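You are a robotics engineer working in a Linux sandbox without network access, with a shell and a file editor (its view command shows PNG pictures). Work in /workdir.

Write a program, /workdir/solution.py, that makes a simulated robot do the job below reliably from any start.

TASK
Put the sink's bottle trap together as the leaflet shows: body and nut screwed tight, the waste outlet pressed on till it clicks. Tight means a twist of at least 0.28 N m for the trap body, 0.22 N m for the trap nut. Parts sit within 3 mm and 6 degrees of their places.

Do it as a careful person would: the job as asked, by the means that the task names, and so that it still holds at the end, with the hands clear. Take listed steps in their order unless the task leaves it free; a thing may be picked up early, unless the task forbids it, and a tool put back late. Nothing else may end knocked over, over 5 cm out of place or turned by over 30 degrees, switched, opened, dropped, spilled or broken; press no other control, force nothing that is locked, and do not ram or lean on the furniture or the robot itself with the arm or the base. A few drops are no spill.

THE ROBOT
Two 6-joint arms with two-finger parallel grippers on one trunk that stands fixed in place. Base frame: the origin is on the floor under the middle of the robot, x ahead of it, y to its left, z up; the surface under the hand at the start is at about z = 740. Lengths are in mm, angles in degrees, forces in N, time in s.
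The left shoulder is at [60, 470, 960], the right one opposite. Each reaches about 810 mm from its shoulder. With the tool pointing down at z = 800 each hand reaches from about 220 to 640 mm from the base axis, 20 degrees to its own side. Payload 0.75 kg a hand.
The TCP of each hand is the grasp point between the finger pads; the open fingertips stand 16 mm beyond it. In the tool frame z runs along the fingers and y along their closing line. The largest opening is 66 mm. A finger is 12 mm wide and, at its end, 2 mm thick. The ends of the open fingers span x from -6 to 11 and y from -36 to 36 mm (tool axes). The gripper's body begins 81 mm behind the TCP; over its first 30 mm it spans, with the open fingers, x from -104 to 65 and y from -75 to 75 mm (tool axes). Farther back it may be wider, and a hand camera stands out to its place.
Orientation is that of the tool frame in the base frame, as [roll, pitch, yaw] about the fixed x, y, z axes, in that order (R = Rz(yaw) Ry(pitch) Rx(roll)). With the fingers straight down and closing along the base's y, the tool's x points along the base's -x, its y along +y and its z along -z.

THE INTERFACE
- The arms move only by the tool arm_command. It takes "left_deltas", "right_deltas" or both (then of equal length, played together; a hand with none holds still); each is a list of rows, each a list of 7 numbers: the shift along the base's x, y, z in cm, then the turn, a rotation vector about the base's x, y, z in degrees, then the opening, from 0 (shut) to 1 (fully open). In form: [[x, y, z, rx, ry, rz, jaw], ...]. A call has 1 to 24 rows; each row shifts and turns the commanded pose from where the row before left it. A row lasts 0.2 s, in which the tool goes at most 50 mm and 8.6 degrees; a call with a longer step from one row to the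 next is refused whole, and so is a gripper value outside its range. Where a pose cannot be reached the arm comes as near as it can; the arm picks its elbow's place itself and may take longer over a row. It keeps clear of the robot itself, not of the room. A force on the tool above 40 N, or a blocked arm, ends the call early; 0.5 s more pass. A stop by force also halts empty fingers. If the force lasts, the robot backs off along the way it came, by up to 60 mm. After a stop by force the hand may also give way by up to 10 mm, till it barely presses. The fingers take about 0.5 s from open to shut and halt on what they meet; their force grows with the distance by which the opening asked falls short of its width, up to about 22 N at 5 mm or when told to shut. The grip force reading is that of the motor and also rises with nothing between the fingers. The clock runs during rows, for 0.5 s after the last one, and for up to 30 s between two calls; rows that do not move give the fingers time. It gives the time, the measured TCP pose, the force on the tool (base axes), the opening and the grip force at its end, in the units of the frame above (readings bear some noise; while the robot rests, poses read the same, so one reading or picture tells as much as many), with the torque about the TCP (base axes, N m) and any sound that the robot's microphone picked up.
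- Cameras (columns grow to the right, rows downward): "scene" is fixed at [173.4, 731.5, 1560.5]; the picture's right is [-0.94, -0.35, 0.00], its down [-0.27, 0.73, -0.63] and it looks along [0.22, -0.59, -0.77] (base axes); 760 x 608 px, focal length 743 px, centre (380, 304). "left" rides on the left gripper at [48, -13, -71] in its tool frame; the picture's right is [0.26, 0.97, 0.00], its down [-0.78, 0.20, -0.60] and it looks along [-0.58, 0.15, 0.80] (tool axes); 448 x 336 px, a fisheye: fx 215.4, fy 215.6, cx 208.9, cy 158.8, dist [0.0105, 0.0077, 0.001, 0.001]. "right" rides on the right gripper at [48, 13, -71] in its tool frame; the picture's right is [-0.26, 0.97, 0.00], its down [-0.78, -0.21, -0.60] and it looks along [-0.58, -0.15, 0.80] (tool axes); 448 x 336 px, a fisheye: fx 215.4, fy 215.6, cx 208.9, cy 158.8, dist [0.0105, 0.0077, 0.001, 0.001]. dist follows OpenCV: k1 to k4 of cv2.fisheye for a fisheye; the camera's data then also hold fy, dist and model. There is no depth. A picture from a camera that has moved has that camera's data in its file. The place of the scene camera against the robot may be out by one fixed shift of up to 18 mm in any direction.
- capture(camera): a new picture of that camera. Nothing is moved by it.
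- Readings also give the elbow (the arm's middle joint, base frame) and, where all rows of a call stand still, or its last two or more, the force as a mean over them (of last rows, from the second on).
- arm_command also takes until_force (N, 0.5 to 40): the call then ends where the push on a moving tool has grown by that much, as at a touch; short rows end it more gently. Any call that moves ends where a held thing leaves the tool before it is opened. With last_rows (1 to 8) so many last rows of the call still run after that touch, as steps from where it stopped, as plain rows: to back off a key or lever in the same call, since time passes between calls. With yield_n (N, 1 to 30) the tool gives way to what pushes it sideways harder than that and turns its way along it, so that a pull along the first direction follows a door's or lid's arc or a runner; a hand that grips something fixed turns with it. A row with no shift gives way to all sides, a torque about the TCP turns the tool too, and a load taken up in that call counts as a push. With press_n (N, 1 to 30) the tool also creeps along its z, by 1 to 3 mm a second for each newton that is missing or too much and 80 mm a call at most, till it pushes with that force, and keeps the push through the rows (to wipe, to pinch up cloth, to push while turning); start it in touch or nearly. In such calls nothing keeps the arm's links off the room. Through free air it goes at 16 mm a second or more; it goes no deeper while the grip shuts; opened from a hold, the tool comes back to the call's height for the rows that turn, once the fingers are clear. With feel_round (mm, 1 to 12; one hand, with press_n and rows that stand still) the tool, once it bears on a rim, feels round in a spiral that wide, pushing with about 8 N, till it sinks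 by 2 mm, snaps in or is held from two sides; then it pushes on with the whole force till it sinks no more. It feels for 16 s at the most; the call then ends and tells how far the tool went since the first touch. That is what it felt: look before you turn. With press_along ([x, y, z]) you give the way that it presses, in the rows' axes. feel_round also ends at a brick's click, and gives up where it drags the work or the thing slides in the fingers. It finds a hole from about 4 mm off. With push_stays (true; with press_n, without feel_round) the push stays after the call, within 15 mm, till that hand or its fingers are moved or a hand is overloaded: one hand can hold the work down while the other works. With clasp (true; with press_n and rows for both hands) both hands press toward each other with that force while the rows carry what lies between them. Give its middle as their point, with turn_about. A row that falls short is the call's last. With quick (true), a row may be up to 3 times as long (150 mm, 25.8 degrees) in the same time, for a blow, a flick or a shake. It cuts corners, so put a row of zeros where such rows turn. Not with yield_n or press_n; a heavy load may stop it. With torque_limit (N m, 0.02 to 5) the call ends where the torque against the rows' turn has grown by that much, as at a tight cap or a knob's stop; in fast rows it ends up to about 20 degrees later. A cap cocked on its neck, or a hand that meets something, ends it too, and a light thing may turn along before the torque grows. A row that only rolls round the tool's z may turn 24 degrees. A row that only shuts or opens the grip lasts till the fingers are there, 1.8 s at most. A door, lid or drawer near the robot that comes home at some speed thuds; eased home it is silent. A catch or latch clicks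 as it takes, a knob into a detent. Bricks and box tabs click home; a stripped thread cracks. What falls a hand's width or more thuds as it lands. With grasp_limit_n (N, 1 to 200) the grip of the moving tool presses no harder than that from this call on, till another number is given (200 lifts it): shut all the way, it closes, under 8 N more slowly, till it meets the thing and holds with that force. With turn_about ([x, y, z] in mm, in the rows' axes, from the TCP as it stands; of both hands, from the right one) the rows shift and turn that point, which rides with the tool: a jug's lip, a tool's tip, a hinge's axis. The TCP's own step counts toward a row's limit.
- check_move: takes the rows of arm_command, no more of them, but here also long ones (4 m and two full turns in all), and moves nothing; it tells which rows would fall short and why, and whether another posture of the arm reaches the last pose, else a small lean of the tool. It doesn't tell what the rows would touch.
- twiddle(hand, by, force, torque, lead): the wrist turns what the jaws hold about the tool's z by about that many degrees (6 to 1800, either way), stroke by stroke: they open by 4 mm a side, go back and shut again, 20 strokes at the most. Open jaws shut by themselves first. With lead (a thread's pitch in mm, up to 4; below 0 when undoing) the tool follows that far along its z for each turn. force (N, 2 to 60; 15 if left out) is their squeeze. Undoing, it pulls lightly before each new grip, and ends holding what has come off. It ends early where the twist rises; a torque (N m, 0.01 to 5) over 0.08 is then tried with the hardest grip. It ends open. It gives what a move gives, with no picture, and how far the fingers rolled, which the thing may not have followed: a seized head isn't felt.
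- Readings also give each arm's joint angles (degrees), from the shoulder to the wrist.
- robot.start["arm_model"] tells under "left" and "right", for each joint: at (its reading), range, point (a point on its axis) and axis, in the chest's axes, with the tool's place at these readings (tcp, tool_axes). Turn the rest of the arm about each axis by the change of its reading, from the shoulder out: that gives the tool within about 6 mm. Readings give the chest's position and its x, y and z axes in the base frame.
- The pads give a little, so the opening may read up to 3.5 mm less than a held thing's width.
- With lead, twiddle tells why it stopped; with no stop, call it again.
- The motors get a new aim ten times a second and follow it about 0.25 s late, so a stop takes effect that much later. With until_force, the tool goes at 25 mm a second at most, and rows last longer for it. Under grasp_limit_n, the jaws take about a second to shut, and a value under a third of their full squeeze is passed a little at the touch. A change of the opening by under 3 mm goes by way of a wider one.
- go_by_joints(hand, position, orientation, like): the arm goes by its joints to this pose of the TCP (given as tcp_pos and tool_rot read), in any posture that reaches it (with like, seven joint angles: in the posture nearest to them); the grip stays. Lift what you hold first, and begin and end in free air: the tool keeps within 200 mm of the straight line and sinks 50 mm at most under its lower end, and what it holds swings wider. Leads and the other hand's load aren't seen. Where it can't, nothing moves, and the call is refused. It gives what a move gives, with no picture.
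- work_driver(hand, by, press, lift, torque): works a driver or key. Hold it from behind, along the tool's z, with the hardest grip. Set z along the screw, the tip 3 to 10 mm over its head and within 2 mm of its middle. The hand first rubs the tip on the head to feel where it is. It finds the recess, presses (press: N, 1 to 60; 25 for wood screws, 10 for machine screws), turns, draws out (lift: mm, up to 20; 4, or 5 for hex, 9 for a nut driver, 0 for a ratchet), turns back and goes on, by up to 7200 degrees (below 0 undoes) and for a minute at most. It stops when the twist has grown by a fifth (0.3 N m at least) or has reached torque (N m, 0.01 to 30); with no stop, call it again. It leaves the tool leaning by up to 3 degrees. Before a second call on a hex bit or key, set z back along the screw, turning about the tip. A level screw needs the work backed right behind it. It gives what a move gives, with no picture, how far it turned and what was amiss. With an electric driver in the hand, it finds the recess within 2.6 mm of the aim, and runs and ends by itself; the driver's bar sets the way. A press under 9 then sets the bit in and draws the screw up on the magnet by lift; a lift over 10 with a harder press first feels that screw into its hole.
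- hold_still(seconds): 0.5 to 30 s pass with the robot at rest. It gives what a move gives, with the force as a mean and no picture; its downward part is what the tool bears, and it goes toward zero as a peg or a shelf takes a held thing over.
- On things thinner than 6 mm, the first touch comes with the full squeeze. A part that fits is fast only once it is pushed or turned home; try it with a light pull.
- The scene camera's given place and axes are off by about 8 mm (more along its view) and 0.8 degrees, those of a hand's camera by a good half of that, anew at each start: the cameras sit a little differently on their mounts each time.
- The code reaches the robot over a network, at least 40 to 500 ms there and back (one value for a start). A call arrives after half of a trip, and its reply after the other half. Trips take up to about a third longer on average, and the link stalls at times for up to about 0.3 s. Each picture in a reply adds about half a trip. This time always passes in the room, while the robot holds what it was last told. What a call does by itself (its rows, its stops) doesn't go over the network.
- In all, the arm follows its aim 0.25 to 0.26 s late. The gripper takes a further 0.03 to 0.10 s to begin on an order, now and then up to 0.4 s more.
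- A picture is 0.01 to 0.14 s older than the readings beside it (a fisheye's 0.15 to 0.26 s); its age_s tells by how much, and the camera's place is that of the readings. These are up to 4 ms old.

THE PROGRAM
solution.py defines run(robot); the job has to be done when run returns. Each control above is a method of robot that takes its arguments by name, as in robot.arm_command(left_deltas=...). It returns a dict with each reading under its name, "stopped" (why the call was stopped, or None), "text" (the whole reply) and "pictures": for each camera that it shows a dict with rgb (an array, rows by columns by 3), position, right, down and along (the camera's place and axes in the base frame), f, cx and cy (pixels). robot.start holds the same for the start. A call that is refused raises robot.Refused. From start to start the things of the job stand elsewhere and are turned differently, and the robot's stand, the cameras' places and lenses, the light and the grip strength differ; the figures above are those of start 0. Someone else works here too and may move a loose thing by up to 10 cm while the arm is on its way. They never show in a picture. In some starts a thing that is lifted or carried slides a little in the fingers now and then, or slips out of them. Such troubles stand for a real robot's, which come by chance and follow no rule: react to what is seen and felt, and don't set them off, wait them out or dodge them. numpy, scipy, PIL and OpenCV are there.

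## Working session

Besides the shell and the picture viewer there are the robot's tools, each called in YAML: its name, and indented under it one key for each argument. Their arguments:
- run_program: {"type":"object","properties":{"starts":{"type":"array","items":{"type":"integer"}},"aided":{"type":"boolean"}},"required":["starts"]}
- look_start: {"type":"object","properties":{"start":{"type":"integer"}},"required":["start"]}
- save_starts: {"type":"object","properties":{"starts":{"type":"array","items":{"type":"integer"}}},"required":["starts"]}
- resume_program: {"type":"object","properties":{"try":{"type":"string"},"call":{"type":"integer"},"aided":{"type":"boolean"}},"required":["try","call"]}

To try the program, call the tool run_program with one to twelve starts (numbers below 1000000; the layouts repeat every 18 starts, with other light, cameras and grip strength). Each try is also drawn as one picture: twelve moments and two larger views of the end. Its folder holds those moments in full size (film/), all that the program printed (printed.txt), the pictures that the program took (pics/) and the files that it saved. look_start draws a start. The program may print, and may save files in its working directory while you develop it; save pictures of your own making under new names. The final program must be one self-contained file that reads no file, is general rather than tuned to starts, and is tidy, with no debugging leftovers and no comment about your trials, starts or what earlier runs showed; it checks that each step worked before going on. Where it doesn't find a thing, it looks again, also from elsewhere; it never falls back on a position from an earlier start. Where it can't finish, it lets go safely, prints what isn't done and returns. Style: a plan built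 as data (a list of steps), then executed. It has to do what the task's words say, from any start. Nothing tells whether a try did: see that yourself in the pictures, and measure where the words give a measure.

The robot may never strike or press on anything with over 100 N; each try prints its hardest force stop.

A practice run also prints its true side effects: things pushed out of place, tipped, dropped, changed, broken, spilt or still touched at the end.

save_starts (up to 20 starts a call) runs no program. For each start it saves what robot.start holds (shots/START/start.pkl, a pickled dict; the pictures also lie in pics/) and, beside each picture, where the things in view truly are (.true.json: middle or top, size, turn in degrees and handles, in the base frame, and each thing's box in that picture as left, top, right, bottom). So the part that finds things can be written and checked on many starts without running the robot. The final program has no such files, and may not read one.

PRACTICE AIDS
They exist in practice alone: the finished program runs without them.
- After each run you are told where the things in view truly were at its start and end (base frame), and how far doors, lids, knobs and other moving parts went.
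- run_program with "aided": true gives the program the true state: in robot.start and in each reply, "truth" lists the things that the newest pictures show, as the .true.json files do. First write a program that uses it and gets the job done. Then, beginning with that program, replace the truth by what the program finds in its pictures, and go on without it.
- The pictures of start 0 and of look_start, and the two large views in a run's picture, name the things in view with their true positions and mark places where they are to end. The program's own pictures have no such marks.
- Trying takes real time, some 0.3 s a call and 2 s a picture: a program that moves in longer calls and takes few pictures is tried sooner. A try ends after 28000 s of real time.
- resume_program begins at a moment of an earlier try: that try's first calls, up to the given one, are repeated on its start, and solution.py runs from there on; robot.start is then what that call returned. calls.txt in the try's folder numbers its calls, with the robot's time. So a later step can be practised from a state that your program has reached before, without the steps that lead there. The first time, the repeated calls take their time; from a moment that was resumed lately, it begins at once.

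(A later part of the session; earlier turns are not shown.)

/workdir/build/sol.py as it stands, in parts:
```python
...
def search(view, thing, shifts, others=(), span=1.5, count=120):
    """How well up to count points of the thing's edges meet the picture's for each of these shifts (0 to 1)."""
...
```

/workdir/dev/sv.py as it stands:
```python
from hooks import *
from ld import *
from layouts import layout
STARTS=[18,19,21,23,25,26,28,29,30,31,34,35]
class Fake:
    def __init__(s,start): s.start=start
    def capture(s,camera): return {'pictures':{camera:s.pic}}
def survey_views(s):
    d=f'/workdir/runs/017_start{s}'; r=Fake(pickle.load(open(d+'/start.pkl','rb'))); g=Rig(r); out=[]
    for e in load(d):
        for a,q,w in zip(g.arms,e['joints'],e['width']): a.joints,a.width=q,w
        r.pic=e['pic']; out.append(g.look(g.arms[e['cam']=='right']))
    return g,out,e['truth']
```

```bash
cd /workdir && sed -n 250,450p src/70_assembly.py
```

```text
        return max(on_axis(stack.pose, stack.top + 14)[2] - lowest[2], 0)

    def insert(self, name, rim, seat):
        """Lays a loose part on the stack."""
        if not self.fell_on(name, seat):
            self.leave_stack(self.put_on(name, rim, seat), name)

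    def press_on(self, name, rim, rest, seat):
        """Sets a part on the stack and presses it, harder and harder, till it clicks."""
        stack = self.bench.stack
        self.rig.clicked &= name not in self.bench.parts
        arm = self.take_over(name) if self.fell_on(name, rest) else self.put_on(name, rim, rest)
        for force in (8, 12, 17, 24):
            arm.press(force)
            #D say('  pressed', force, self.rig.clicked, arm.force, tr(name, 'pipe', 'cup'))
            if self.rig.clicked:
                stack.seat(name, seat)
                stack.fastened.add(name)
                return self.leave_stack(arm, name)
        raise Failed(f"the {name} doesn't click")

    def axis_pose(self, arm, height, roll, point=ON_AXIS):
        """The tool along the stack's axis with a point of its fingers at this height and the wrist rolled that far."""
        stack = self.bench.stack
        return (shift(*on_axis(stack.pose, height)) @ turn(*swing(UP, stack.pose[:3, 2]))
                @ tool_pose((0, 0, 0), arm.heading_to(stack.pose[:3, 3]) - roll) @ shift(*-point))

    def grip_from_above(self, arm, name, height, point=ON_AXIS):
        """Grips a part of the stack this high over its own foot."""
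        height += self.bench.stack.seats[name]
        arm.line(self.axis_pose(arm, height + 0.5, rolled(arm), point), 6)
        arm.settle(self.axis_pose(arm, height, rolled(arm), point), point, 1.1)
        arm.set_jaws(0)
        #D say('  gripped', name, arm.width, 'miss', apply(inv(arm.pose), on_axis(self.bench.stack.pose, height)) - point)
        if arm.width < PARTS[name].width - 3.5:
            raise Failed(f"the {name} is not in the fingers")

    def take_over(self, name):
        """Grips a part of the stack along its axis; gives the arm."""
        arm, _ = self.inspect_stack()
        arm.roll(-STROKE / 2 - rolled(arm))
        self.grip_from_above(arm, name, PARTS[name].grip)
        return arm

    def screw_on(self, name, rim, rest, seat, tilts):
        """Sets a part on its thread and turns it down."""
        arm = None if self.fell_on(name, rest) else self.put_on(name, rim, rest, tilts)
        if arm and arm.pose[2, 2] > -0.997:
            self.leave_stack(arm, name)
            arm = None
        self.run_down(arm or self.take_over(name), name, seat)

    def run_down(self, arm, name, seat):
        """Turns the gripped part, stroke by stroke, till it sinks no more; pressing keeps the cup from turning."""
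        stack = self.bench.stack
        for stroke in range(9):
            if stroke:
                self.grip_from_above(arm, name, PARTS[name].grip)
            arm.press(14)
            before = arm.pose[2, 3]
            arm.roll(STROKE / 2 - rolled(arm))
            drop = np.clip(before - arm.pose[2, 3], 0, STROKE_LEAD)
            #D say('  stroke drop %.1f' % (before - arm.pose[2, 3]), 'F', arm.force, 'Mz', arm.moment[2], 'w', arm.width, tr(name, 'cup'))
            stack.seat(name, max(seat, stack.seats[name] - drop))
            self.let_go(arm, MAX_OPENING, 0)
            stack.pose = shift(*(apply(arm.pose, ON_AXIS) - stack.pose[:3, 3])[:2]) @ upright(stack.pose)
            if drop < 1.5 and stack.seats[name] < seat + (2.5 if stroke > 4 else 0.5):
                stack.seat(name, seat)
                stack.fastened.add(name)
                return self.rise(arm, self.depth_in_stack(arm))
            arm.roll(-STROKE / 2 - rolled(arm))
            self.sight_stack(arm, [], 4, 0.3, turned=True)
        raise Failed(f"the {name} doesn't run down its thread")

    def lift_stack(self, arm, name, height, lift):
        """Lifts the stack by a fastened part, with the fingers clear of the spout."""
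        stack = self.bench.stack
        facing = arm.heading_to(stack.pose[:3, 3]) + 180
        arm.roll(np.clip(wrap(facing - bearing(stack.pose[:, 0])), -168, 168) - rolled(arm))
        self.sight_stack(arm, [], 2, 0.5)
        self.grip_from_above(arm, name, height, TIPS)
        arm.load, arm.grip, arm.span = stack, inv(arm.pose) @ stack.pose, arm.width
        self.rise(arm, lift, 6)
        self.check_hold(arm, name)

    def lower_stack(self, arm):
        """Stands the lifted stack on its site; if it has slipped to a narrower part, looks how low it hangs."""
        stack = self.bench.stack
        if abs(arm.width - arm.span) > 3.5:
            stack.pose = arm.pose @ arm.grip @ shift(z=-30)
            locate(self.rig.look(arm), stack, stack.top, 5, 30)
            #D say('  slid', (stack.pose - arm.pose @ arm.grip)[:3, 3], tr('cup', 'nut', 'pipe'), stack.pose[:3, 3]); pic('slid', self.rig.look(arm), [stack])
            arm.grip, arm.span = inv(arm.pose) @ stack.pose, arm.width
        for height in (18, 6):
            arm.line(shift(*stack.site + height * UP - (arm.pose @ arm.grip)[:3, 3]) @ arm.pose, 5)
        self.touch_down(arm, 5)
        self.let_go(arm, MAX_OPENING, stack.top + 14 - apply(inv(arm.grip), TIPS)[2])
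        self.sight_stack(arm, [], 8, 6)

    def tighten(self, name, height, twist):
        """Lifts the stack by a screwed part and twists that against the other hand, which holds the cup."""
        stack = self.bench.stack
        if self.rig.cracked:
            raise Failed("a thread is stripped")
        if name not in stack.fastened:
            self.run_down(self.take_over(name), name, stack.seats[name])
        arm, views = self.inspect_stack()
        holder, foot = self.rig.other(arm), stack.pose[:3, 3].copy()
        self.check_places(views, side_pose(holder, foot, 100)[:3, 3], 200)
        lift = lift_for_holder(holder, self.bench.floor_at(foot), self.bench.obstacles(stack))
        #D say('  lift', lift, 'spout', err('body', stack.pose @ shift(z=56)))
        if lift == np.inf:
            stack.in_the_way = True
            raise Failed("there is no room to hold the cup")
        self.park(holder)
        self.travel(arm, self.axis_pose(arm, stack.top + 14, -120))
        self.lift_stack(arm, name, height, lift)
        arm.roll(wrap(arm.heading_to(foot) + 180 - holder.heading_to(foot)) - 20 - rolled(arm))
        arm.roll(8)
        friction = arm.moment[2]
        stack.pose = arm.pose @ arm.grip
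        self.hold_cup(holder)
        reached = self.twist(arm, friction, twist + 0.13)
        #D self.rig.look(holder); say('  twisted %.2f' % reached, tr(name, 'body', 'cup'))
        self.release_cup()
        self.lower_stack(arm)
        if reached < twist / 2:
            stack.fastened.remove(name)
        if reached < twist + 0.03 or self.rig.cracked:
            raise Failed(f"the {name} is not tight")
        print(f"The {name} is tightened with {reached:.2f} N m.")

    @staticmethod
    def twist(arm, friction, goal):
        """Twists up to a torque, or till the fingers slip; gives the greatest torque beyond the wrist's friction."""
        torques, width = [], arm.width
        for _ in range(25):
            firm_steps = sum(torque > goal / 2 for torque in torques)
            arm.roll(min(1.3 + 0.5 * firm_steps, 3.8) if firm_steps else 2.5)
            torques.append(arm.moment[2] - friction)
            #D h = arm.rig.other(arm); say('   twist Mz %.2f fr %.2f lag %.2f' % (arm.moment[2], friction, arm.aim[5] - arm.joints[5]), 'holder', h.moment[2], arm.width, h.width)
            slipping = max(torques) > goal / 2 and np.argmax(torques) < len(torques) - 5
            if torques[-1] >= goal or slipping or arm.width < width - 0.8:
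                break
        arm.ease()
        return max(torques)

    def hold_cup(self, arm):
        stack, views = self.bench.stack, []
        arm.opening, arm.span = MAX_OPENING, PARTS["cup"].width
        self.travel(arm, side_pose(arm, stack.pose[:3, 3], *SIDE_WAY[0]))
        self.holder = arm
        for stage in SIDE_WAY[1:-1]:
            arm.line(side_pose(arm, stack.pose[:3, 3], *stage), 12)
            self.check_hold(self.rig.other(arm), "stack")
            self.sight_stack(arm, views, 3 if views else 14, 2 if views else 14)
        arm.settle(side_pose(arm, stack.pose[:3, 3], *SIDE_WAY[-2]), SIDE_POINT, 1.5)
        arm.line(side_pose(arm, stack.pose[:3, 3]), 6)
        arm.settle(side_pose(arm, stack.pose[:3, 3]), SIDE_POINT, 1.2)
        arm.set_jaws(0)
        #D say('  holder', arm.width, arm.force)
        self.check_hold(arm, "cup")

    def release_cup(self):
        arm, foot = self.holder, self.bench.stack.pose[:3, 3]
        self.let_go(arm, MAX_OPENING, 0)
        for stage in SIDE_WAY[1::-1]:
            arm.line(side_pose(arm, foot, *stage), 10)
        self.holder = None
        self.park(arm)

    def clear_hands(self):
        """Gets both hands empty and out of the way, whatever they were at."""
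        if self.holder:
            self.release_cup()
        for arm in sorted(self.rig.arms, key=lambda arm: arm.pose[2, 3]):
            if arm.load:
                self.put_back(arm)
            else:
                self.let_go(arm, max(arm.opening, arm.width + 16), self.depth_in_stack(arm) if self.bench else 0)
            self.park(arm)

    def put_back(self, arm):
        """Puts the load back where it was taken from, or notes where the hand lost it."""
        bench, held, tips = self.bench, 5 < arm.width < MAX_OPENING - 3, apply(arm.pose, TIPS)
        name = next((name for name, thing in bench.parts.items() if thing is arm.load), None)
        if not name and held:
            self.lower_stack(arm)
        elif not name:
            bench.stack.astray = True
            self.let_go(arm, MAX_OPENING, bench.stack.top + 14 - apply(inv(arm.grip), TIPS)[2])
            bench.stack.pose = upright(bench.stack.pose)
        elif held:
            self.rise(arm, self.depth_in_stack(arm), 5)
            self.set_down(arm, name, arm.origin)
        else:
            depth, arm.load = self.depth_in_stack(arm), None
            bench.lose(name, tips)
            self.let_go(arm, MAX_OPENING, depth)
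```

```bash
cd /workdir && (time python3 dev/mock.py 0 36) 2>&1 | tail -8 | cut -c1-200
```

```text
36 of 36

real	2m1.506s
user	3m56.398s
sys	0m0.439s
```

```bash
cd /workdir && sed -n 1,260p src/60_handling.py | cut -c1-160
```

```text
# ---------------------------------------------------------------- looking, picking up and carrying

# Tool poses (x, y, z, heading, tilt) from which the left hand's camera covers its share of the table.
LOOKOUTS = [(430, 440, 960, -100, -20), (490, 420, 960, -70, -20), (380, 150, 940, -90, 5), (350, 110, 950, -50, 10),
            (310, 50, 960, 90, -25), (410, 100, 950, 100, -25), (450, 260, 960, 30, -15), (340, 230, 950, -20, -20)]
MIRROR_Y = 80
TILTS = (0, 8, 16, 24, 31)
FAR_TILTS = (*TILTS, 40, 50)
LEAST_GAP, GOOD_GAP = 7.0, 25.0
STANDING = 20.0  # The lean up to which a part counts as standing.
PROPPED = 8.0  # The lean from which it counts as propped up by something.
RING_TOPPLES = 32.0  # The lean at which a ring that stood on edge is let go, to fall flat.
ON_PAD = np.array([2.5, 0.0, 11.0])
# height: where on the part's axis it is held; pad: the point of the tool that goes there; width: the part's there;
# bank: how far the hand leans to the side.
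Grasp = namedtuple("Grasp", "arm height pad width tilt heading bank", defaults=[0])


def standing_grasp(arm, name, tilt, heading):
    height = PARTS[name].grip + (6 * np.sin(np.radians(tilt)) if name == "washer" else 0)
    return Grasp(arm, height, ON_AXIS if name in ("body", "nut") else TIPS, PARTS[name].width, tilt, heading)


def holding_pose(grasp, pose):
    """The tool pose that holds a part with this pose."""
    return tool_pose(on_axis(pose, grasp.height), grasp.heading, grasp.tilt, grasp.bank) @ shift(*-grasp.pad)


def opening_for(width):
    return np.clip(width + 18, 45, MAX_OPENING)


def cheapest_first(options):
    """The possible choices among (cost, choice) pairs."""
    return [choice for cost, choice in sorted(options, key=lambda option: option[0]) if cost < np.inf]


def upright(pose, height=0.0):
    """The pose stood upright about the point at this height on its axis."""
    return nudged(pose, np.r_[swing(pose[:3, 2], UP), 0, 0, 0], on_axis(pose, height))


class Handler:
    """Finds parts and moves them about without touching anything else."""

    def __init__(self, robot):
        self.rig = Rig(robot)
        self.bench = None
        self.least_gap, self.tried = LEAST_GAP, []

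    def nearest_arm(self, point):
        return min(self.rig.arms, key=lambda arm: arm.reach_to(point))

    def obstacles(self, arm, but=None):
        other_hand = apply(self.rig.other(arm).pose, HAND_POINTS)
        return np.vstack([self.bench.obstacles(but), other_hand]) if self.bench else other_hand

    def travel(self, arm, goal):
        """Moves through free air to a pose, no higher than the things on the table demand."""
        obstacles = self.obstacles(arm, arm.load)
        load = Thing(arm.load.solids, arm.grip).skin() if arm.load else None
        lowest = TIPS[None] if load is None else load

        def gap(tool):
            return min(clearance(tool, arm.width if arm.load else arm.opening, obstacles, load),
                       apply(tool, lowest)[:, 2].min() - TABLE)

        ends = [(pose, gap(pose)) for pose in (arm.pose, goal)]
        options, least = [], min(arm.pose[2, 3], goal[2, 3])
        if self.bench and norm((goal - arm.pose)[:2, 3]) > 60:
            least = max(least, self.bench.skyline(arm.load) + 15 + goal[2, 3] - apply(goal, lowest)[:, 2].min())
        for level in least + np.arange(0, 300, 20):
            up, down = ([arm.joints_for(arm.within_reach(shift(z=z) @ pose))
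                         for z in np.arange(level - pose[2, 3], 3, -60)] for pose, _ in ends)
            corners = np.clip([arm.joints, *up[::-1], *down, arm.joints_for(goal)], JOINT_LOW - 3, JOINT_HIGH + 3)
            path = [q for a, b in zip(corners, corners[1:])
                    for q in np.linspace(a, b, int(np.abs((b - a) / (3, 3, 4, 7, 5, 7)).max()) + 2)[1:]]
            spare = min(gap(tool) - min(GOOD_GAP, *(g - 4 + 0.25 * norm((tool - pose)[:3, 3]) for pose, g in ends))
                        for tool in (arm.forward(q + arm.offset) for q in path))
            options.append((spare, path))
            if spare >= 0 or level > 1060:
                break
        #D say('  travel', arm.side, goal[:3, 3], 'level %.0f' % level, 'spare %.0f' % max(o[0] for o in options), 'ends %.0f %.0f' % (ends[0][1], ends[1][1]))
        if max(spare for spare, _ in options) < 2.5 - GOOD_GAP:
            raise Failed(f"the {arm.side} hand has no free way")
        arm.follow(best_of(options))

    def park(self, arm):
        rest = tool_pose((300, 380 * np.sign(arm.shoulder[1]), 1000), 0, -15)
        if norm((arm.pose - rest)[:3, 3]) > 25:
            self.travel(arm, rest)
        if arm.adrift:
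            arm.restate_aim()

    def look_round(self, arm):
        """Pictures of this arm's share of the table."""
        self.park(self.rig.other(arm))
        arm.opening, views = MAX_OPENING, []
        for x, y, z, heading, tilt in LOOKOUTS:
            side = np.sign(arm.shoulder[1])
            pose = tool_pose((x, MIRROR_Y + side * (y - MIRROR_Y), z), side * heading, tilt)
            while clearance(pose, MAX_OPENING, self.obstacles(arm)) < GOOD_GAP and pose[2, 3] < 1060:
                pose = arm.within_reach(shift(z=20) @ pose)
            self.travel(arm, pose)
            views.append(self.rig.look(arm))
        self.park(arm)
        return views + [self.rig.look(arm)]

    def look_at(self, point):
        """Pictures of one place, from three sides; near the robot the hand leans in, to see past the trunk."""
        arm, tilt = self.nearest_arm(point), np.interp(point[0], (220, 290), (-25, 0))
        self.park(self.rig.other(arm))
        arm.opening, views = MAX_OPENING, []
        for turned in (-50, 0, 50):
            for height in (120, 170, 270):
                pose = arm.within_reach(tool_pose(point, arm.heading_to(point) + turned, tilt) @ shift(70, 0, -height))
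                if clearance(pose, MAX_OPENING, self.obstacles(arm)) >= GOOD_GAP and arm.inverse(pose)[4] > 15:
                    if arm.slack(pose) > 0 and arm.allows([pose]):
                        self.travel(arm, pose)
                        views.append(self.rig.look(arm))
                    break
        return views

    def survey(self):
        """Calibrates the arms on what their cameras show, and maps the table."""
        views = [view for arm in self.rig.arms for view in self.look_round(arm)]
        seen = plain_sightings(views)
        if any(sum(view.arm is arm for view, _, _ in seen) < 4 for arm in self.rig.arms):
            raise Failed("too few parts are in view")
        calibrate(self.rig.arms, views, seen)
        #D say('offsets', [(a.offset, sum(v.arm is a for v, _, _ in seen)) for a in self.rig.arms])
        self.bench = Bench(views)
        self.bench.find_standing(views)
        for name in SEARCH_ORDER:
            if name not in self.bench.parts and not self.find_part(name, [views]):
                raise Failed(f"the {name} can't be seen")

    def close_looks(self, name, views):
        """Looks closely at each place where these pictures may show a part; yields (how sure, pose)."""
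        bench, tried = self.bench, []
        standing, last = bench.standing_places(views, name)[:3], [bench.lost[name]] if name in bench.lost else []
        for place in ([foot for sure, foot in standing if sure > 0.6] + bench.strange_places(views) + last
                      + [foot for sure, foot in standing if sure > 0.42]):
            if all(norm(place - other) > 20 for other in tried):
                tried.append(place)
                close = self.look_at(place)
                if close:
                    yield recognise(close, name, bench.floor_at(place), bench.things())

    def find_part(self, name, rounds):
        """Follows up rounds of pictures till a part is seen plainly; enters it where it was seen best, if at all."""
        least = 0.65 if name in RINGS else 0.54
        found = [(least, None)]
        for sure, pose in (seen for views in rounds if views for seen in self.close_looks(name, views)):
            found.append((sure, pose))
            if sure > max(least, 0.62):
                break
        if best_of(found) is not None:
            self.bench.parts[name] = Thing(solids_of(name), best_of(found))
            self.bench.lost.pop(name, None)
        return name in self.bench.parts

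    def find_again(self, name):
        """Looks for a lost part round its last place, then all over the table; failing that, moves what may hide it."""
        def rounds():
            yield self.look_at(self.bench.lost[name])
            yield [view for arm in self.rig.arms for view in self.look_round(arm)]

        if not self.find_part(name, rounds()):
            self.make_room(name, self.bench.lost[name])
            raise Failed(f"the {name} can't be seen")

    def check_places(self, views, point, radius):
        """Makes sure that the loose parts round a point still stand where they were seen."""
        for name, thing in list(self.bench.parts.items()):
            foot = np.r_[thing.pose[:2, 3], TABLE]
            #D if norm(foot - point) < radius: say('  place', name, np.round([100 * sighting(view, name, foot)[0] for view in views]), err(name, foot))
            if norm(foot - point) < radius and all(sighting(view, name, foot)[0] < 0.55 for view in views):
                self.bench.lose(name, foot)
                self.find_again(name)

    def sight_part(self, arm, name, reach, depth):
        """Corrects a loose part's pose from a close picture; tells whether the part was there."""
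        view, known = self.rig.look(arm), self.bench.parts[name]
        thing, height = Thing(known.solids, known.pose), PARTS[name].ring[2]
        share = locate(view, thing, height, reach, depth, self.bench.things(known)) * has_colour(view, name, thing)
        #D say('  sight', name, 'moved', on_axis(thing.pose, height) - on_axis(known.pose, height), err(name, thing.pose), 'q %.2f %d' % (share, agreement(view,
        if share > (0.42 if PARTS[name].ring[3] == STEEL else 0.5):
            known.pose = thing.pose
        else:
            self.bench.lose(name, known.pose[:3, 3])
        return name in self.bench.parts

    def effort(self, arm, low, rise, width, obstacles):
        """The cost of bringing the open hand down to a pose, straight for the last rise; inf if it can't be done."""
        high, opening = shift(z=rise) @ low, opening_for(width)
        q, raised = arm.joints_for(low), arm.joints_for(high)
        if min(arm.slack(low), arm.slack(high)) <= 0 or min(abs(q[4]), np.sign(q[4]) * raised[4]) < 13:
            return np.inf
        gap = min(clearance(low, width, obstacles),
                  *(clearance(arm.within_reach(shift(z=z) @ low), opening, obstacles) for z in range(0, 160, 25)))
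        if gap < self.least_gap:
            return np.inf
        repeats = sum(norm((pose - low)[:3, 3]) < 30 and norm(turn_of(inv(pose) @ low)) < 20 for pose in self.tried)
        return (abs(q[5]) / 70 + max(0, GOOD_GAP - gap) ** 2 / 60 + max(0, 42 - raised[2]) / 12 + (q[4] < 0)
                + 0.5 * repeats ** 2)

    def goal_headings(self, name, goal, rise, tilts):
        """For each arm and tilt that can lower the part onto a goal by rise: (cost, heading) of the best way."""
        obstacles = self.bench.obstacles(self.bench.parts[name])
        obstacles, found = obstacles[norm(obstacles[:, :2] - goal[:2], axis=1) > 35], {}
        for arm, tilt in product(self.rig.arms, tilts):
            ways = [standing_grasp(arm, name, tilt, arm.heading_to(goal) + turned) for turned in range(-60, 61, 20)]
            found[arm, tilt] = min((self.effort(arm, holding_pose(way, shift(*goal)), rise, way.width, obstacles),
                                    way.heading) for way in ways)
        return {key: best for key, best in found.items() if best[0] < np.inf}

    def grasps(self, name, pose, goals):
        """(grasp, heading at the goal) of the ways, best first, to take a part from this pose to one of these goals.

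        Where a part is propped up, as by a tray's rim, the hand tilts with it and the fingertips may rest on the prop.
        """
        bench, foot, propped, options = self.bench, pose[:3, 3], lean_of(pose) > PROPPED, []
        obstacles, clear = bench.obstacles(bench.parts[name]), SHAPES[name][0].height - PARTS[name].grip + 25
        if propped:
            obstacles = obstacles[obstacles[:, 2] > min(foot[2] + 7, TABLE + TRAY_RIM + 1)]
        for (arm, tilt), (cost, goal_heading) in goals.items():
            headings = arm.heading_to(foot) + np.arange(-160, 161, 16)
            if name == "seal" and not propped and foot[2] > bench.floor_at(foot)[2] + 6:
                sticks = bench.tray_headings[int(bench.tray[cell_of(foot)]) - 1]
                headings = headings[np.abs(wrap(2 * (headings - sticks))) < 50]
            elif name == "seal" and not propped and tilt > 16:
                continue
            if name == "body":
                headings = headings[np.abs(wrap(headings - bearing(pose[:, 0]))) < 115]
            for heading in headings:
                along, across, _ = apply(turn(z=heading - bearing(pose[:, 2])), (propped * lean_of(pose), 0, 0))
                grasp = standing_grasp(arm, name, tilt, heading)._replace(tilt=tilt - along, bank=across)
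                take = self.effort(arm, holding_pose(grasp, pose), clear, grasp.width, obstacles)
                options.append((take + cost + tilt / 10 + abs(across) / 5, (grasp, goal_heading)))
        #D options and min(o[0] for o in options) < np.inf and say('  grasps', np.round(sorted(o[0] for o in options)[:1], 1))
        return cheapest_first(options)

    def allowed(self, grasp, pose):
        """Whether the robot would let a hand down to this grasp, with some room to spare toward its body."""
        arm, low = grasp.arm, holding_pose(grasp, pose)
        self.park(self.rig.other(arm))
        return arm.allows([arm.within_reach(shift(z=150) @ low), shift(z=40) @ low, low, shift(x=-6) @ low])

    def pick(self, name, grasp):
        """Picks a part up; tells whether it still was where the grasp was planned."""
        arm, thing = grasp.arm, self.bench.parts[name]
        clear = thing.skin()[:, 2].max() - apply(holding_pose(grasp, thing.pose), TIPS)[2]

        def above(gap):
            return shift(z=gap) @ holding_pose(grasp, thing.pose)

        #D say('  grasp', name, arm.side, 'tilt %d heading %.0f bank %d' % grasp[-3:], tr(name))
        self.tried.append(above(0))
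        self.park(self.rig.other(arm))
```

```bash
cd /workdir && sed -n 260,470p src/60_handling.py | cut -c1-160; grep -n "def recognise" -A62 src/45_spotting.py | cut -c1-160
```

```text
        self.park(self.rig.other(arm))
        arm.opening = MAX_OPENING
        self.travel(arm, above(clear + 25))
        if not self.sight_part(arm, name, 16, 6):
            return False
        arm.opening = opening_for(grasp.width)
        arm.line(above(clear + 8), 8)
        arm.settle(above(clear + 8), within=1.5)
        if not self.sight_part(arm, name, 4, 2):
            return False
        arm.line(above(1), 5)
        arm.settle(above(0))
        arm.set_jaws(0)
        #D say('  shut', name, arm.width, 'miss', (arm.pose - above(0))[:3, 3], 'F', arm.force)
        arm.load, arm.grip, arm.span, arm.origin = thing, inv(arm.pose) @ thing.pose, grasp.width, thing.pose
        arm.grip[1, 3] -= on_axis(arm.grip, grasp.height)[1]
        self.check_hold(arm, name)
        arm.line(above(15), 5)
        self.check_hold(arm, name)
        return True

    @staticmethod
    def check_hold(arm, name):
        if abs(arm.width - arm.span) > 3.5:
            raise Failed(f"the {name} is not in the fingers")

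    def fetch(self, name, goal, rise, tilts=TILTS):
        """Gets a part into a hand that can lower it onto the goal by rise; gives that arm and its heading there."""
        for _ in range(8):
            if name in self.bench.lost:
                self.find_again(name)
            pose, way, moves = self.bench.parts[name].pose, None, self.ways_to_stand_up(name)
            if lean_of(pose) < (RING_TOPPLES + 10 if name in RINGS else STANDING):
                goals = self.goal_headings(name, goal, rise, tilts)
                ways, moves = self.grasps(name, pose, goals)[:15], self.stopovers(name, goals)
                way = next((way for way in ways if self.allowed(way[0], pose)), None)
            if way and self.pick(name, way[0]):
                self.least_gap = LEAST_GAP
                return way[0].arm, way[1]
            if not way and not self.move_part(name, moves):
                self.make_room(name, on_axis(pose, SHAPES[name][0].middle))
                raise Failed(f"no hand can get at the {name}")
        raise Failed(f"the {name} could not be picked up")

    def move_part(self, name, ways):
        """Tries the first of these ways, (grasp, the part's new pose), that the robot allows; tells if there is one."""
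        pose, last = self.bench.parts[name].pose, None
        for grasp, goal in islice(ways, 60):
            if grasp is not last and self.allowed(grasp, pose):
                #D say('  move', name, 'to', goal[:3, 3], 'lean %.0f to %.0f' % (lean_of(pose), lean_of(goal)), 'at', grasp.height)
                if self.pick(name, grasp):
                    self.set_down(grasp.arm, name, goal)
                return True
            last = grasp
        return False

    def make_room(self, name, place):
        """Moves a neighbour away from a part's place; failing that, accepts narrower gaps or has the stack moved."""
        parts, stack = self.bench.parts, self.bench.stack
        to_stack = norm(stack.pose[:2, 3] - place[:2]) if stack else np.inf
        for gap, other in sorted((norm(thing.pose[:2, 3] - place[:2]), other) for other, thing in parts.items()):
            if other != name and gap < min(140, to_stack + 30) and lean_of(parts[other].pose) < STANDING:
                spots = [spot for spot in self.handy_spots(other) if norm(spot[:2] - place[:2]) > 180]
                if self.move_part(other, (way for spot in spots for way in self.ways_to_carry(other, spot))):
                    if other in self.bench.lost:
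                        self.find_again(other)
                    return
        if to_stack < 170 and stack.portable and (self.least_gap < 2 or name in self.bench.lost):
            stack.in_the_way = True
        self.least_gap /= 2

    def handy_spots(self, name):
        """Free spots for a part; first those that both hands reach well and that are away from the table's edge."""
        spots = self.bench.free_spots(name)
        reach = np.max([arm.reach_to(spots) for arm in self.rig.arms], 0)
        cost = reach + 500 * (spots[:, 0] < 290) + np.maximum(90 - self.bench.inland(spots), 0)
        return spots[np.argsort(cost)][:400:8]

    def ways_to_carry(self, name, spot):
        """The ways to move a standing part to a spot."""
        pose = self.bench.parts[name].pose
        return [(grasp, nudged(upright(pose), np.r_[0, 0, heading - grasp.heading, spot - pose[:3, 3]], pose[:3, 3]))
                for grasp, heading in self.grasps(name, pose, self.goal_headings(name, spot, 20, FAR_TILTS))[:15]]

    def stopovers(self, name, goals):
        """The ways to move a standing part to a spot from which it can be taken to one of these goals."""
        for spot in self.handy_spots(name):
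            ways = self.ways_to_carry(name, spot)
            if ways and self.grasps(name, ways[0][1], goals):
                yield from ways

    def fallen_grasps(self, name, pose, moves):
        """(grasp, change of tilt) of the ways, best first, to take up a part that has fallen into this pose.

        Each move is (the hand's heading from the part's axis, its tilt, the change of its tilt on the way).
        """
        thing, lean, options = self.bench.parts[name], lean_of(pose), []
        obstacles, skin = self.bench.obstacles(thing), Thing(thing.solids, pose).skin()
        banks = (0, -20, 20) if name != "body" and abs(lean - 90) < 15 else (0,)
        axes = range(0, 360, 30) if lean > 172 else (bearing(pose[:, 2]),)
        for (angle, tilt, change), (height, width), axis, bank in product(moves, PARTS[name].waists, axes, banks):
            grasp = Grasp(None, height, ON_PAD, width, tilt, axis + angle, bank)
            low = holding_pose(grasp, pose)
            held = apply(inv(low), skin) - ON_PAD
            over_floor = min(-(held @ tool[2, :3]).min() for tool in (low, tool_pose(UP, 0, tilt + change)))
            if over_floor > 11 and all(clearance(shift(z=z) @ low, opening_for(width), skin) > 0 for z in (0, 20, 40)):
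                options += [(self.effort(arm, low, 60, width, obstacles) + abs(bank) / 5 + 30 / over_floor,
                             (grasp._replace(arm=arm), change)) for arm in self.rig.arms]
        return cheapest_first(options)

    def ways_to_lay(self, name, pose, moves, count):
        """The ways to take a fallen part from this pose to free spots with these moves, up to count for each grasp."""
        thing, spots = self.bench.parts[name], self.handy_spots(name)
        obstacles = self.bench.obstacles(thing)
        for grasp, change in self.fallen_grasps(name, pose, moves):
            arm, grip, puts = grasp.arm, inv(holding_pose(grasp, pose)) @ pose, []
            for spot, heading in product(spots, range(-180, 180, 30)):
                laid = Thing(thing.solids, tool_pose(spot, arm.heading_to(spot) + heading, grasp.tilt + change) @ grip)
                laid.lay(spot)
                cost = self.effort(arm, laid.pose @ inv(grip), 40, grasp.width, obstacles)
                puts.append((cost + arm.reach_to(spot) / (300 if lean_of(laid.pose) < STANDING else 40), laid.pose))
            for goal in cheapest_first(puts)[:count]:
                yield grasp, goal

    def quarter_turns(self, name, pose):
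        """The ways to turn a part that has fallen into this pose upright, or a quarter toward it."""
        lean = lean_of(pose) - RING_TOPPLES * (name in RINGS)
        for by in (lean,) if lean < 100 else (lean, 90) if lean < 125 else (90,):
            moves = [(0, tilt, by) for tilt in (-45, -35, -20)] + [(180, tilt, -by) for tilt in (45, 55)]
            yield from self.ways_to_lay(name, pose, moves, 1)

    def ways_to_stand_up(self, name):
        """The quarter turns for a fallen part, then the ways to lay it where one can be made, then anywhere free."""
        pose, level_moves = self.bench.parts[name].pose, list(product((0, 180), range(-30, 46, 15), (0,)))
        yield from self.quarter_turns(name, pose)
        for grasp, goal in islice(self.ways_to_lay(name, pose, level_moves, 24), 200):
            if any(self.quarter_turns(name, goal)):
                yield grasp, goal
        yield from self.ways_to_lay(name, pose, level_moves, 1)

    def sight_load(self, view):
        """Corrects how the held part sits in the fingers, in which it may have slid or tipped."""
        arm = view.arm
        thing, tips, others = arm.load, arm.pose @ shift(*TIPS), self.bench.things(arm.load)
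        found = []
        for angles, slide, step in (((0,), 8, 0.5), (range(-40, 41, 5), 20, 1)):
            shifts = grid((6, step), (1, step), (slide, 2 * step)) @ tips[:3, :3].T
            options = []
            for angle in angles:
                thing.pose = tips @ turn(y=angle) @ shift(*-TIPS) @ arm.grip
                score = search(view, thing, shifts, others) - 0.004 * norm(shifts, axis=1)
                options.append((score.max(), shift(*shifts[score.argmax()]) @ thing.pose))
            thing.pose = best_of(options)
            fit([view], [thing], [(thing, tips, [1, 3, 3, 1.5, 0.6, 1.5])], others)
            found.append((agreement(view, thing, others)[0] - 0.1 * len(found), thing.pose))
            if found[0][0] > 0.67:
                break
        thing.pose = best_of(found)
        #D d = inv(arm.pose) @ thing.pose @ inv(arm.grip); say('  load', 'change', turn_of(d), apply(d, TIPS) - TIPS, 'q %.2f %d' % agreement(view, thing, other
        arm.grip = inv(arm.pose) @ thing.pose
        view.around = [Thing(thing.solids, thing.pose)]

    @staticmethod
    def carrying_pose(arm, foot, heading, axis=UP):
        """The tool pose that stands the load at this foot along an axis."""
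        to_tool = inv(arm.grip)
        return shift(*foot) @ turn(*swing(UP, axis)) @ turn(z=heading + 90 - bearing(to_tool[:, 1])) @ to_tool

    @staticmethod
    def touch_down(arm, depth):
        """Sinks by about this depth, till the load rests on something."""
        arm.sink(depth + 1)
        for _ in range(6):
            if arm.force[2] > 4.5:
                break
            arm.sink(2.5)

    def let_go(self, arm, opening, rise):
        arm.ease()
        if arm.load:
            arm.load.pose = arm.pose @ arm.grip
        arm.load = None
        arm.set_jaws(opening)
        self.rise(arm, rise)

    @staticmethod
    def rise(arm, height, step=10):
        if height > 0:
            arm.line(arm.within_reach(shift(z=height) @ arm.pose), step)

    def set_down(self, arm, name, pose):
        """Puts the held part on the table with this pose."""
        thing = arm.load
        self.tried.append(pose @ inv(arm.grip))
        self.travel(arm, arm.within_reach(shift(z=25) @ pose @ inv(arm.grip)))
        self.sight_load(self.rig.look(arm))
        arm.line(arm.swung_up(pose @ inv(arm.grip), arm.grip[:3, 3], 7), 5)
        self.touch_down(arm, 5)
        self.let_go(arm, arm.width + 18, 0)
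        thing.pose = shift(*(thing.pose - pose)[:3, 3]) @ pose
        self.rise(arm, thing.skin()[:, 2].max() + 20 - apply(arm.pose, TIPS)[2])
        arm.set_jaws(MAX_OPENING)
        self.sight_part(arm, name, 8, 4)
114:def recognise(views, name, floor, others):
115-    """(how sure, pose) for the way of standing or lying near this point in which close pictures show the part."""
116-    thing, core, guesses, found = Thing(solids_of(name), None), Thing(solids_of(name)[:1], None), [], []
117-    lifts = (2, 9, 16, 23) if name == "seal" else (2, 9)  # The seal can hang on the cup's rim.
118-    shifts = np.vstack([grid((42, 3), (42, 3), (0, 1)) + lift * UP for lift in lifts])
119-    for core.pose in attitudes(name):
120-        core.lay(floor)
121-        score = sum(search(view, core, shifts, others, 2.5, 60) for view in views)
122-        guesses.append((score.max(), shift(*shifts[score.argmax()]) @ core.pose))
123-    for _, core.pose in [guesses[0], guesses[-1], *sorted(guesses[1:-1], key=lambda guess: -guess[0])[:10]]:
124-        pivot, copies = shift(*on_axis(core.pose, SHAPES[name][0].middle)), [copy(view) for view in views]
125-        fit(views, [core], [(core, pivot, [6, 6, 6, 4, 4, 4])], others, (5, 4, 3))
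126-        thing.pose = core.pose
127-        if name == "body":
128-            find_spout(views, thing, others, 12)
129-        fit(copies, [thing], [(thing, pivot, [4, 4, 4, 3, 3, 3])]
130-            + [(view, view.pose, [0.2, 0.2, 0.2, 0.5, 0.5, 0.5]) for view in copies], others)
131-        seen = [(*agreement(view, thing, others), has_colour(view, name, thing)) for view in copies]
132-        lowest = thing.skin()[:, 2].min() - TABLE
133-        off_ground = abs(lowest - np.clip(lowest, -3, lifts[-1] + 6 if lean_of(thing.pose) > 30 else 15))
134-        share = np.prod(seen, 1).sum() / (np.sum(seen, 0)[1] + 15)
135-        found.append((share + 0.03 * (lean_of(thing.pose) < 5) - 0.03 * off_ground, thing.pose))
136-    #D say('  recognise', name, sorted({(int(100 * s), round(lean_of(p), -1)) for s, p in found})[:-6:-1], tr(name)); thing.pose = best_of(found); [pic('rec
137-    return max(found, key=lambda guess: guess[0])
138-
139-
140-def calibrate(arms, views, seen):
141-    """Finds the joint offsets with which all pictures agree on where the parts stand.
142-
143-    seen lists (view, name, the ring's middle in the camera's frame).
144-    """
145-    names = sorted({name for _, name, _ in seen})
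146-    first = np.array([[*np.median([apply(v.pose, p)[:2] for v, n, p in seen if n == name], 0),
147-                       TABLE + usual_lift(name) + PARTS[name].ring[2]] for name in names])
148-
149-    def residuals(x):
150-        for arm, offset in zip(arms, x[:12].reshape(2, 6)):
151-            arm.offset = offset
152-        drift = []
153-        for view in views:
154-            tool = view.arm.forward(view.joints + view.arm.offset)
155-            view.pose = tool @ view.arm.mount
156-            drift.append((tool - view.arm.forward(view.joints))[:3, 3] / 12)
157-        places = dict(zip(names, first + x[12:].reshape(-1, 3)))
158-        errors = [(apply(inv(view.pose), places[name]) - point, point) for view, name, point in seen]
159-        errors = np.concatenate([(e - 0.85 * (e @ unit(p)) * unit(p)) * 200 / norm(p) for e, p in errors] + drift)
160-        return errors, np.ones(len(errors))
161-
162-    spread = np.r_[np.tile([1.5, 1.5, 2, 4, 3, 4], 2), np.tile([50, 50, 2], len(names))]
163-    x = np.zeros(len(spread))
164-    for scale in (20, 8, 4, 2):
165-        x, _ = solve(residuals, x, spread, scale)
166-    residuals(x)
```

```bash
cd /workdir && diff <(cat src_035/*.py | grep -v '#D') <(cat src/*.py | grep -v '#D') | cut -c1-150 | head -190
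```

```text
278c278
<         """Creeps to a pose till a point of the tool is within so many mm of its place.
---
>         """Creeps to a pose till a point of the tool is within so many mm of its place, or rests on something over it.
289a290,291
>             elif self.force[2] > 14:
>                 miss[5] = max(miss[5], 0)
458c460
<     "seal": Part(-1.5, 57.5, [], -20, (25.6, 29.2, 2, BLACK)),
---
>     "seal": Part(-1.5, 57.5, [(2, 57.5)], -20, (25.6, 29.2, 2, BLACK)),
461c463
<     "washer": Part(2, 38.3, [], 10, (16.4, 19.8, 5, RED)),
---
>     "washer": Part(2, 38.3, [(4, 38.3)], 10, (16.4, 19.8, 5, RED)),
465a468
> RINGS = ("seal", "washer")  # Flat, and the same either way up.
838c841
<     for lean in range(0, 181 if PARTS[name].waists else 31, 15):
---
>     for lean in range(0, 91 if name in RINGS else 181, 15):
846c849,850
<     shifts = np.vstack([grid((42, 3), (42, 3), (0, 1)) + lift * UP for lift in (2, 9)])
---
>     lifts = (2, 9, 16, 23) if name == "seal" else (2, 9)  # The seal can hang on the cup's rim.
>     shifts = np.vstack([grid((42, 3), (42, 3), (0, 1)) + lift * UP for lift in lifts])
860c864,865
<         off_ground = max(abs(thing.skin()[:, 2].min() - TABLE - STICKS / 2) - 9, 0)
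---
>         lowest = thing.skin()[:, 2].min() - TABLE
>         off_ground = abs(lowest - np.clip(lowest, -3, lifts[-1] + 6 if lean_of(thing.pose) > 30 else 15))
1012a1018,1022
>     def portable(self):
>         """Whether it can be lifted; a bare seal on the cup would come off in the fingers."""
>         return "seal" not in self.seats or "body" in self.fastened
> 
>     @property
1082c1092
<         solid = 1.0 if name in ("seal", "washer") else 1.15 - cv2.blur(sum(ground_shares(views)), (13, 13))
---
>         solid = 1.0 if name in RINGS else 1.15 - cv2.blur(sum(ground_shares(views)), (13, 13))
1122a1133,1134
> PROPPED = 8.0  # The lean from which it counts as propped up by something.
> RING_TOPPLES = 32.0  # The lean at which a ring that stood on edge is let go, to fall flat.
1243,1244c1255,1256
<             if name not in self.bench.parts:
<                 self.find_part(name, [views])
---
>             if name not in self.bench.parts and not self.find_part(name, [views]):
>                 raise Failed(f"the {name} can't be seen")
1249,1250c1261,1262
<         standing = bench.standing_places(views, name)[:3]
<         for place in ([foot for sure, foot in standing if sure > 0.6] + bench.strange_places(views)
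---
>         standing, last = bench.standing_places(views, name)[:3], [bench.lost[name]] if name in bench.lost else []
>         for place in ([foot for sure, foot in standing if sure > 0.6] + bench.strange_places(views) + last
1259,1260c1271,1273
<         """Follows up rounds of pictures till a part is seen plainly, and enters it where it was seen best."""
<         found = [(0.54, None)]
---
>         """Follows up rounds of pictures till a part is seen plainly; enters it where it was seen best, if at all."""
>         least = 0.65 if name in RINGS else 0.54
>         found = [(least, None)]
1263c1276
<             if sure > 0.62:
---
>             if sure > max(least, 0.62):
1265,1268c1278,1281
<         if best_of(found) is None:
<             raise Failed(f"the {name} can't be seen")
<         self.bench.parts[name] = Thing(solids_of(name), best_of(found))
<         self.bench.lost.pop(name, None)
---
>         if best_of(found) is not None:
>             self.bench.parts[name] = Thing(solids_of(name), best_of(found))
>             self.bench.lost.pop(name, None)
>         return name in self.bench.parts
1271c1284
<         """Looks for a lost part, first round its last place, then all over the table."""
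---
>         """Looks for a lost part round its last place, then all over the table; failing that, moves what may hide it."""
1276c1289,1291
<         self.find_part(name, rounds())
---
>         if not self.find_part(name, rounds()):
>             self.make_room(name, self.bench.lost[name])
>             raise Failed(f"the {name} can't be seen")
1303,1304c1318,1319
<         between = np.array([(-2, -opening / 2, 0), (8, opening / 2, 16)])
<         gap = min(clearance(arm.within_reach(shift(z=z) @ low), opening, obstacles, between) for z in range(0, 160, 25))
---
>         gap = min(clearance(low, width, obstacles),
>                   *(clearance(arm.within_reach(shift(z=z) @ low), opening, obstacles) for z in range(0, 160, 25)))
1322,1323c1337,1341
<         """(grasp, heading at the goal) of the ways, best first, to take a part from this pose to one of these goals."""
<         bench, foot, options = self.bench, pose[:3, 3], []
---
>         """(grasp, heading at the goal) of the ways, best first, to take a part from this pose to one of these goals.
> 
>         Where a part is propped up, as by a tray's rim, the hand tilts with it and the fingertips may rest on the prop.
>         """
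>         bench, foot, propped, options = self.bench, pose[:3, 3], lean_of(pose) > PROPPED, []
1324a1343,1344
>         if propped:
>             obstacles = obstacles[obstacles[:, 2] > min(foot[2] + 7, TABLE + TRAY_RIM + 1)]
1327c1347
<             if name == "seal" and foot[2] > bench.floor_at(foot)[2] + 6:
---
>             if name == "seal" and not propped and foot[2] > bench.floor_at(foot)[2] + 6:
1329a1350,1351
>             elif name == "seal" and not propped and tilt > 16:
>                 continue
1332,1336c1354,1358
<             for grasp in (standing_grasp(arm, name, tilt, heading) for heading in headings):
<                 low = holding_pose(grasp, pose)
<                 askew = max(abs(low[:, 1] @ pose[:, 2]) - 0.05, 0)
<                 take = self.effort(arm, low, clear, grasp.width, obstacles)
<                 options.append((take + cost + tilt / 10 + 20 * askew, (grasp, goal_heading)))
---
>             for heading in headings:
>                 along, across, _ = apply(turn(z=heading - bearing(pose[:, 2])), (propped * lean_of(pose), 0, 0))
>                 grasp = standing_grasp(arm, name, tilt, heading)._replace(tilt=tilt - along, bank=across)
>                 take = self.effort(arm, holding_pose(grasp, pose), clear, grasp.width, obstacles)
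>                 options.append((take + cost + tilt / 10 + abs(across) / 5, (grasp, goal_heading)))
1385c1407
<             if lean_of(pose) < STANDING or not PARTS[name].waists:
---
>             if lean_of(pose) < (RING_TOPPLES + 10 if name in RINGS else STANDING):
1393c1415
<                 self.make_room(name)
---
>                 self.make_room(name, on_axis(pose, SHAPES[name][0].middle))
1408,1409c1430,1431
<     def make_room(self, name):
<         """Moves a neighbour away from a part; failing that, has the stack moved and puts up with narrower gaps."""
---
>     def make_room(self, name, place):
>         """Moves a neighbour away from a part's place; failing that, accepts narrower gaps or has the stack moved."""
1411,1414c1433,1436
<         middle = on_axis(parts[name].pose, SHAPES[name][0].middle)[:2]
<         for gap, other in sorted((norm(thing.pose[:2, 3] - middle), other) for other, thing in parts.items()):
<             if other != name and gap < 140 and lean_of(parts[other].pose) < STANDING:
<                 spots = [spot for spot in self.handy_spots(other) if norm(spot[:2] - middle) > 180]
---
>         to_stack = norm(stack.pose[:2, 3] - place[:2]) if stack else np.inf
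>         for gap, other in sorted((norm(thing.pose[:2, 3] - place[:2]), other) for other, thing in parts.items()):
>             if other != name and gap < min(140, to_stack + 30) and lean_of(parts[other].pose) < STANDING:
>                 spots = [spot for spot in self.handy_spots(other) if norm(spot[:2] - place[:2]) > 180]
1415a1438,1439
>                     if other in self.bench.lost:
>                         self.find_again(other)
1417c1441
<         if stack and norm(stack.pose[:2, 3] - middle) < 170:
---
>         if to_stack < 170 and stack.portable and (self.least_gap < 2 or name in self.bench.lost):
1476c1500
<         lean = lean_of(pose)
---
>         lean = lean_of(pose) - RING_TOPPLES * (name in RINGS)
1596c1620,1623
<             usable &= self.nearest_arm(bench.stack.pose[:3, 3]).reach_to(spots) < SCREWING_REACH
---
>             foot = bench.stack.pose[:3, 3]
>             usable &= self.nearest_arm(foot).reach_to(spots) < SCREWING_REACH
>             if bench.lost:
>                 usable &= norm(spots - foot, axis=1) > 100
1677c1704
<         if stack and stack.in_the_way:
---
>         if stack and stack.in_the_way and stack.portable:
1697c1724
<         """Whether one of these pictures bears out the part at its seat, and the stack better with it than without."""
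---
>         """Whether these pictures bear out the part at its seat, and the stack better with it than without."""
1702c1729
<         return max(evidence) > (0.42 if PARTS[name].ring[3] == STEEL else 0.6)
---
>         return np.mean(evidence) > (0.42 if PARTS[name].ring[3] == STEEL else 0.58)
1705,1707c1732,1735
<         """Whether a part that was lost near the stack has come to rest at its seat."""
<         stack = self.bench.stack
<         if name in self.bench.lost and norm(self.bench.lost[name] - stack.pose[:3, 3]) < 30:
---
>         """Whether a lost part has come to rest at its seat."""
>         stack, lost = self.bench.stack, self.bench.lost
>         if name in lost:
>             before = stack.pose
1711c1739,1742
<                     del self.bench.lost[name]
---
```

```bash
cd /workdir && grep -h "  shut " runs/0{33,39,44}_start*/dbg.txt | python3 -c "
import sys,re,numpy as np
v=[]
for l in sys.stdin:
    m=re.search(r'F \[([^\]]*)\]',l)
    if m:
        f=[float(x) for x in m.group(1).replace(',',' ').split()]
        v.append(f[2])
        if f[2]>10: print(l[:150].rstrip())
v=np.array(v);print(len(v),np.percentile(v,[0,5,50,95,99,100]))
" | head -30; grep -n "def settle" -A28 src/20_arm.py | cut -c1-150
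```

```text
[248]   shut seal 57.2 miss [-1.5 -1.6  1. ] F [-3.2  6.5 13.9]
[323]   shut seal 57.8 miss [-0.3  0.7  1.2] F [-3.2  8.4 11.6]
[938]   shut seal 56.1 miss [ 0.8 -0.7  4. ] F [-6.7 -9.6 34.4]
[153]   shut seal 57.7 miss [-0.4 -0.9  2. ] F [-4.5  6.  15.1]
[120]   shut seal 57.4 miss [ 4.6 -2.   2.9] F [-6.1  9.8 14.6]
[165]   shut seal 57.2 miss [-2.8 -2.6  1.4] F [-3.9  3.6 16.3]
[611]   shut pipe 30.9 miss [ 0.4 -1.4 -1.3] F [ 1.6 -3.8 10.9]
344 [-2.1   -0.8    0.4    6.125 14.299 34.4  ]
180:    def settle(self, goal, point=TIPS, within=0.8, gap=None):
181-        """Creeps to a pose till a point of the tool is within so many mm of its place, or rests on something over it.
182-
183-        With a gap, the shoulder rests and the aim is a pose about that much higher, from which it can sink there.
184-        """
185-        for _ in range(8):
186-            at = apply(self.pose, point)
187-            slopes = self.jacobian(self.joints + self.offset, at)
188-            miss = np.r_[turn_of(goal @ inv(self.pose)), apply(goal, point) - at]
189-            if gap:
190-                arc = np.r_[slopes[:5, 1] / slopes[5, 1], 0]
191-                slopes, miss = slopes - np.outer(arc, slopes[5]), miss - arc * miss[5]
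192-                slopes[:, 1], miss[5] = 0, np.clip(miss[5] + gap, -2, 4)
193-            elif self.force[2] > 14:
194-                miss[5] = max(miss[5], 0)
195-            weight = 1 / np.array([1.6, 1.6, 5, within, within, 3 if gap else within])
196-            miss *= weight
197-            if max(norm(miss[:3]), norm(miss[3:5]), abs(miss[5])) <= 1:
198-                break
199-            change = self.fewest_joints(weight[:, None] * slopes, miss)
200-            way, play = np.sign(change), self.play(self.joints)
201-            lead = np.clip(way * (self.aim - self.joints - self.sag), play - 0.12, play + 0.7)
202-            aim = np.where(way != 0, self.joints + self.sag + way * lead + 0.8 * change, self.aim)
203-            self.send(np.linspace(self.aim, aim, 4)[1:])
204-        #D say('    settle', _, miss / weight)
205-
206-    @staticmethod
207-    def fewest_joints(slopes, miss):
208-        """A joint change that removes the miss and leaves alone the joints that hardly help."""
```

```bash
cd /workdir && cmp build/final.py solution.py && rm -rf src_045 && cp -r src src_045
```

```text
(no output)
```

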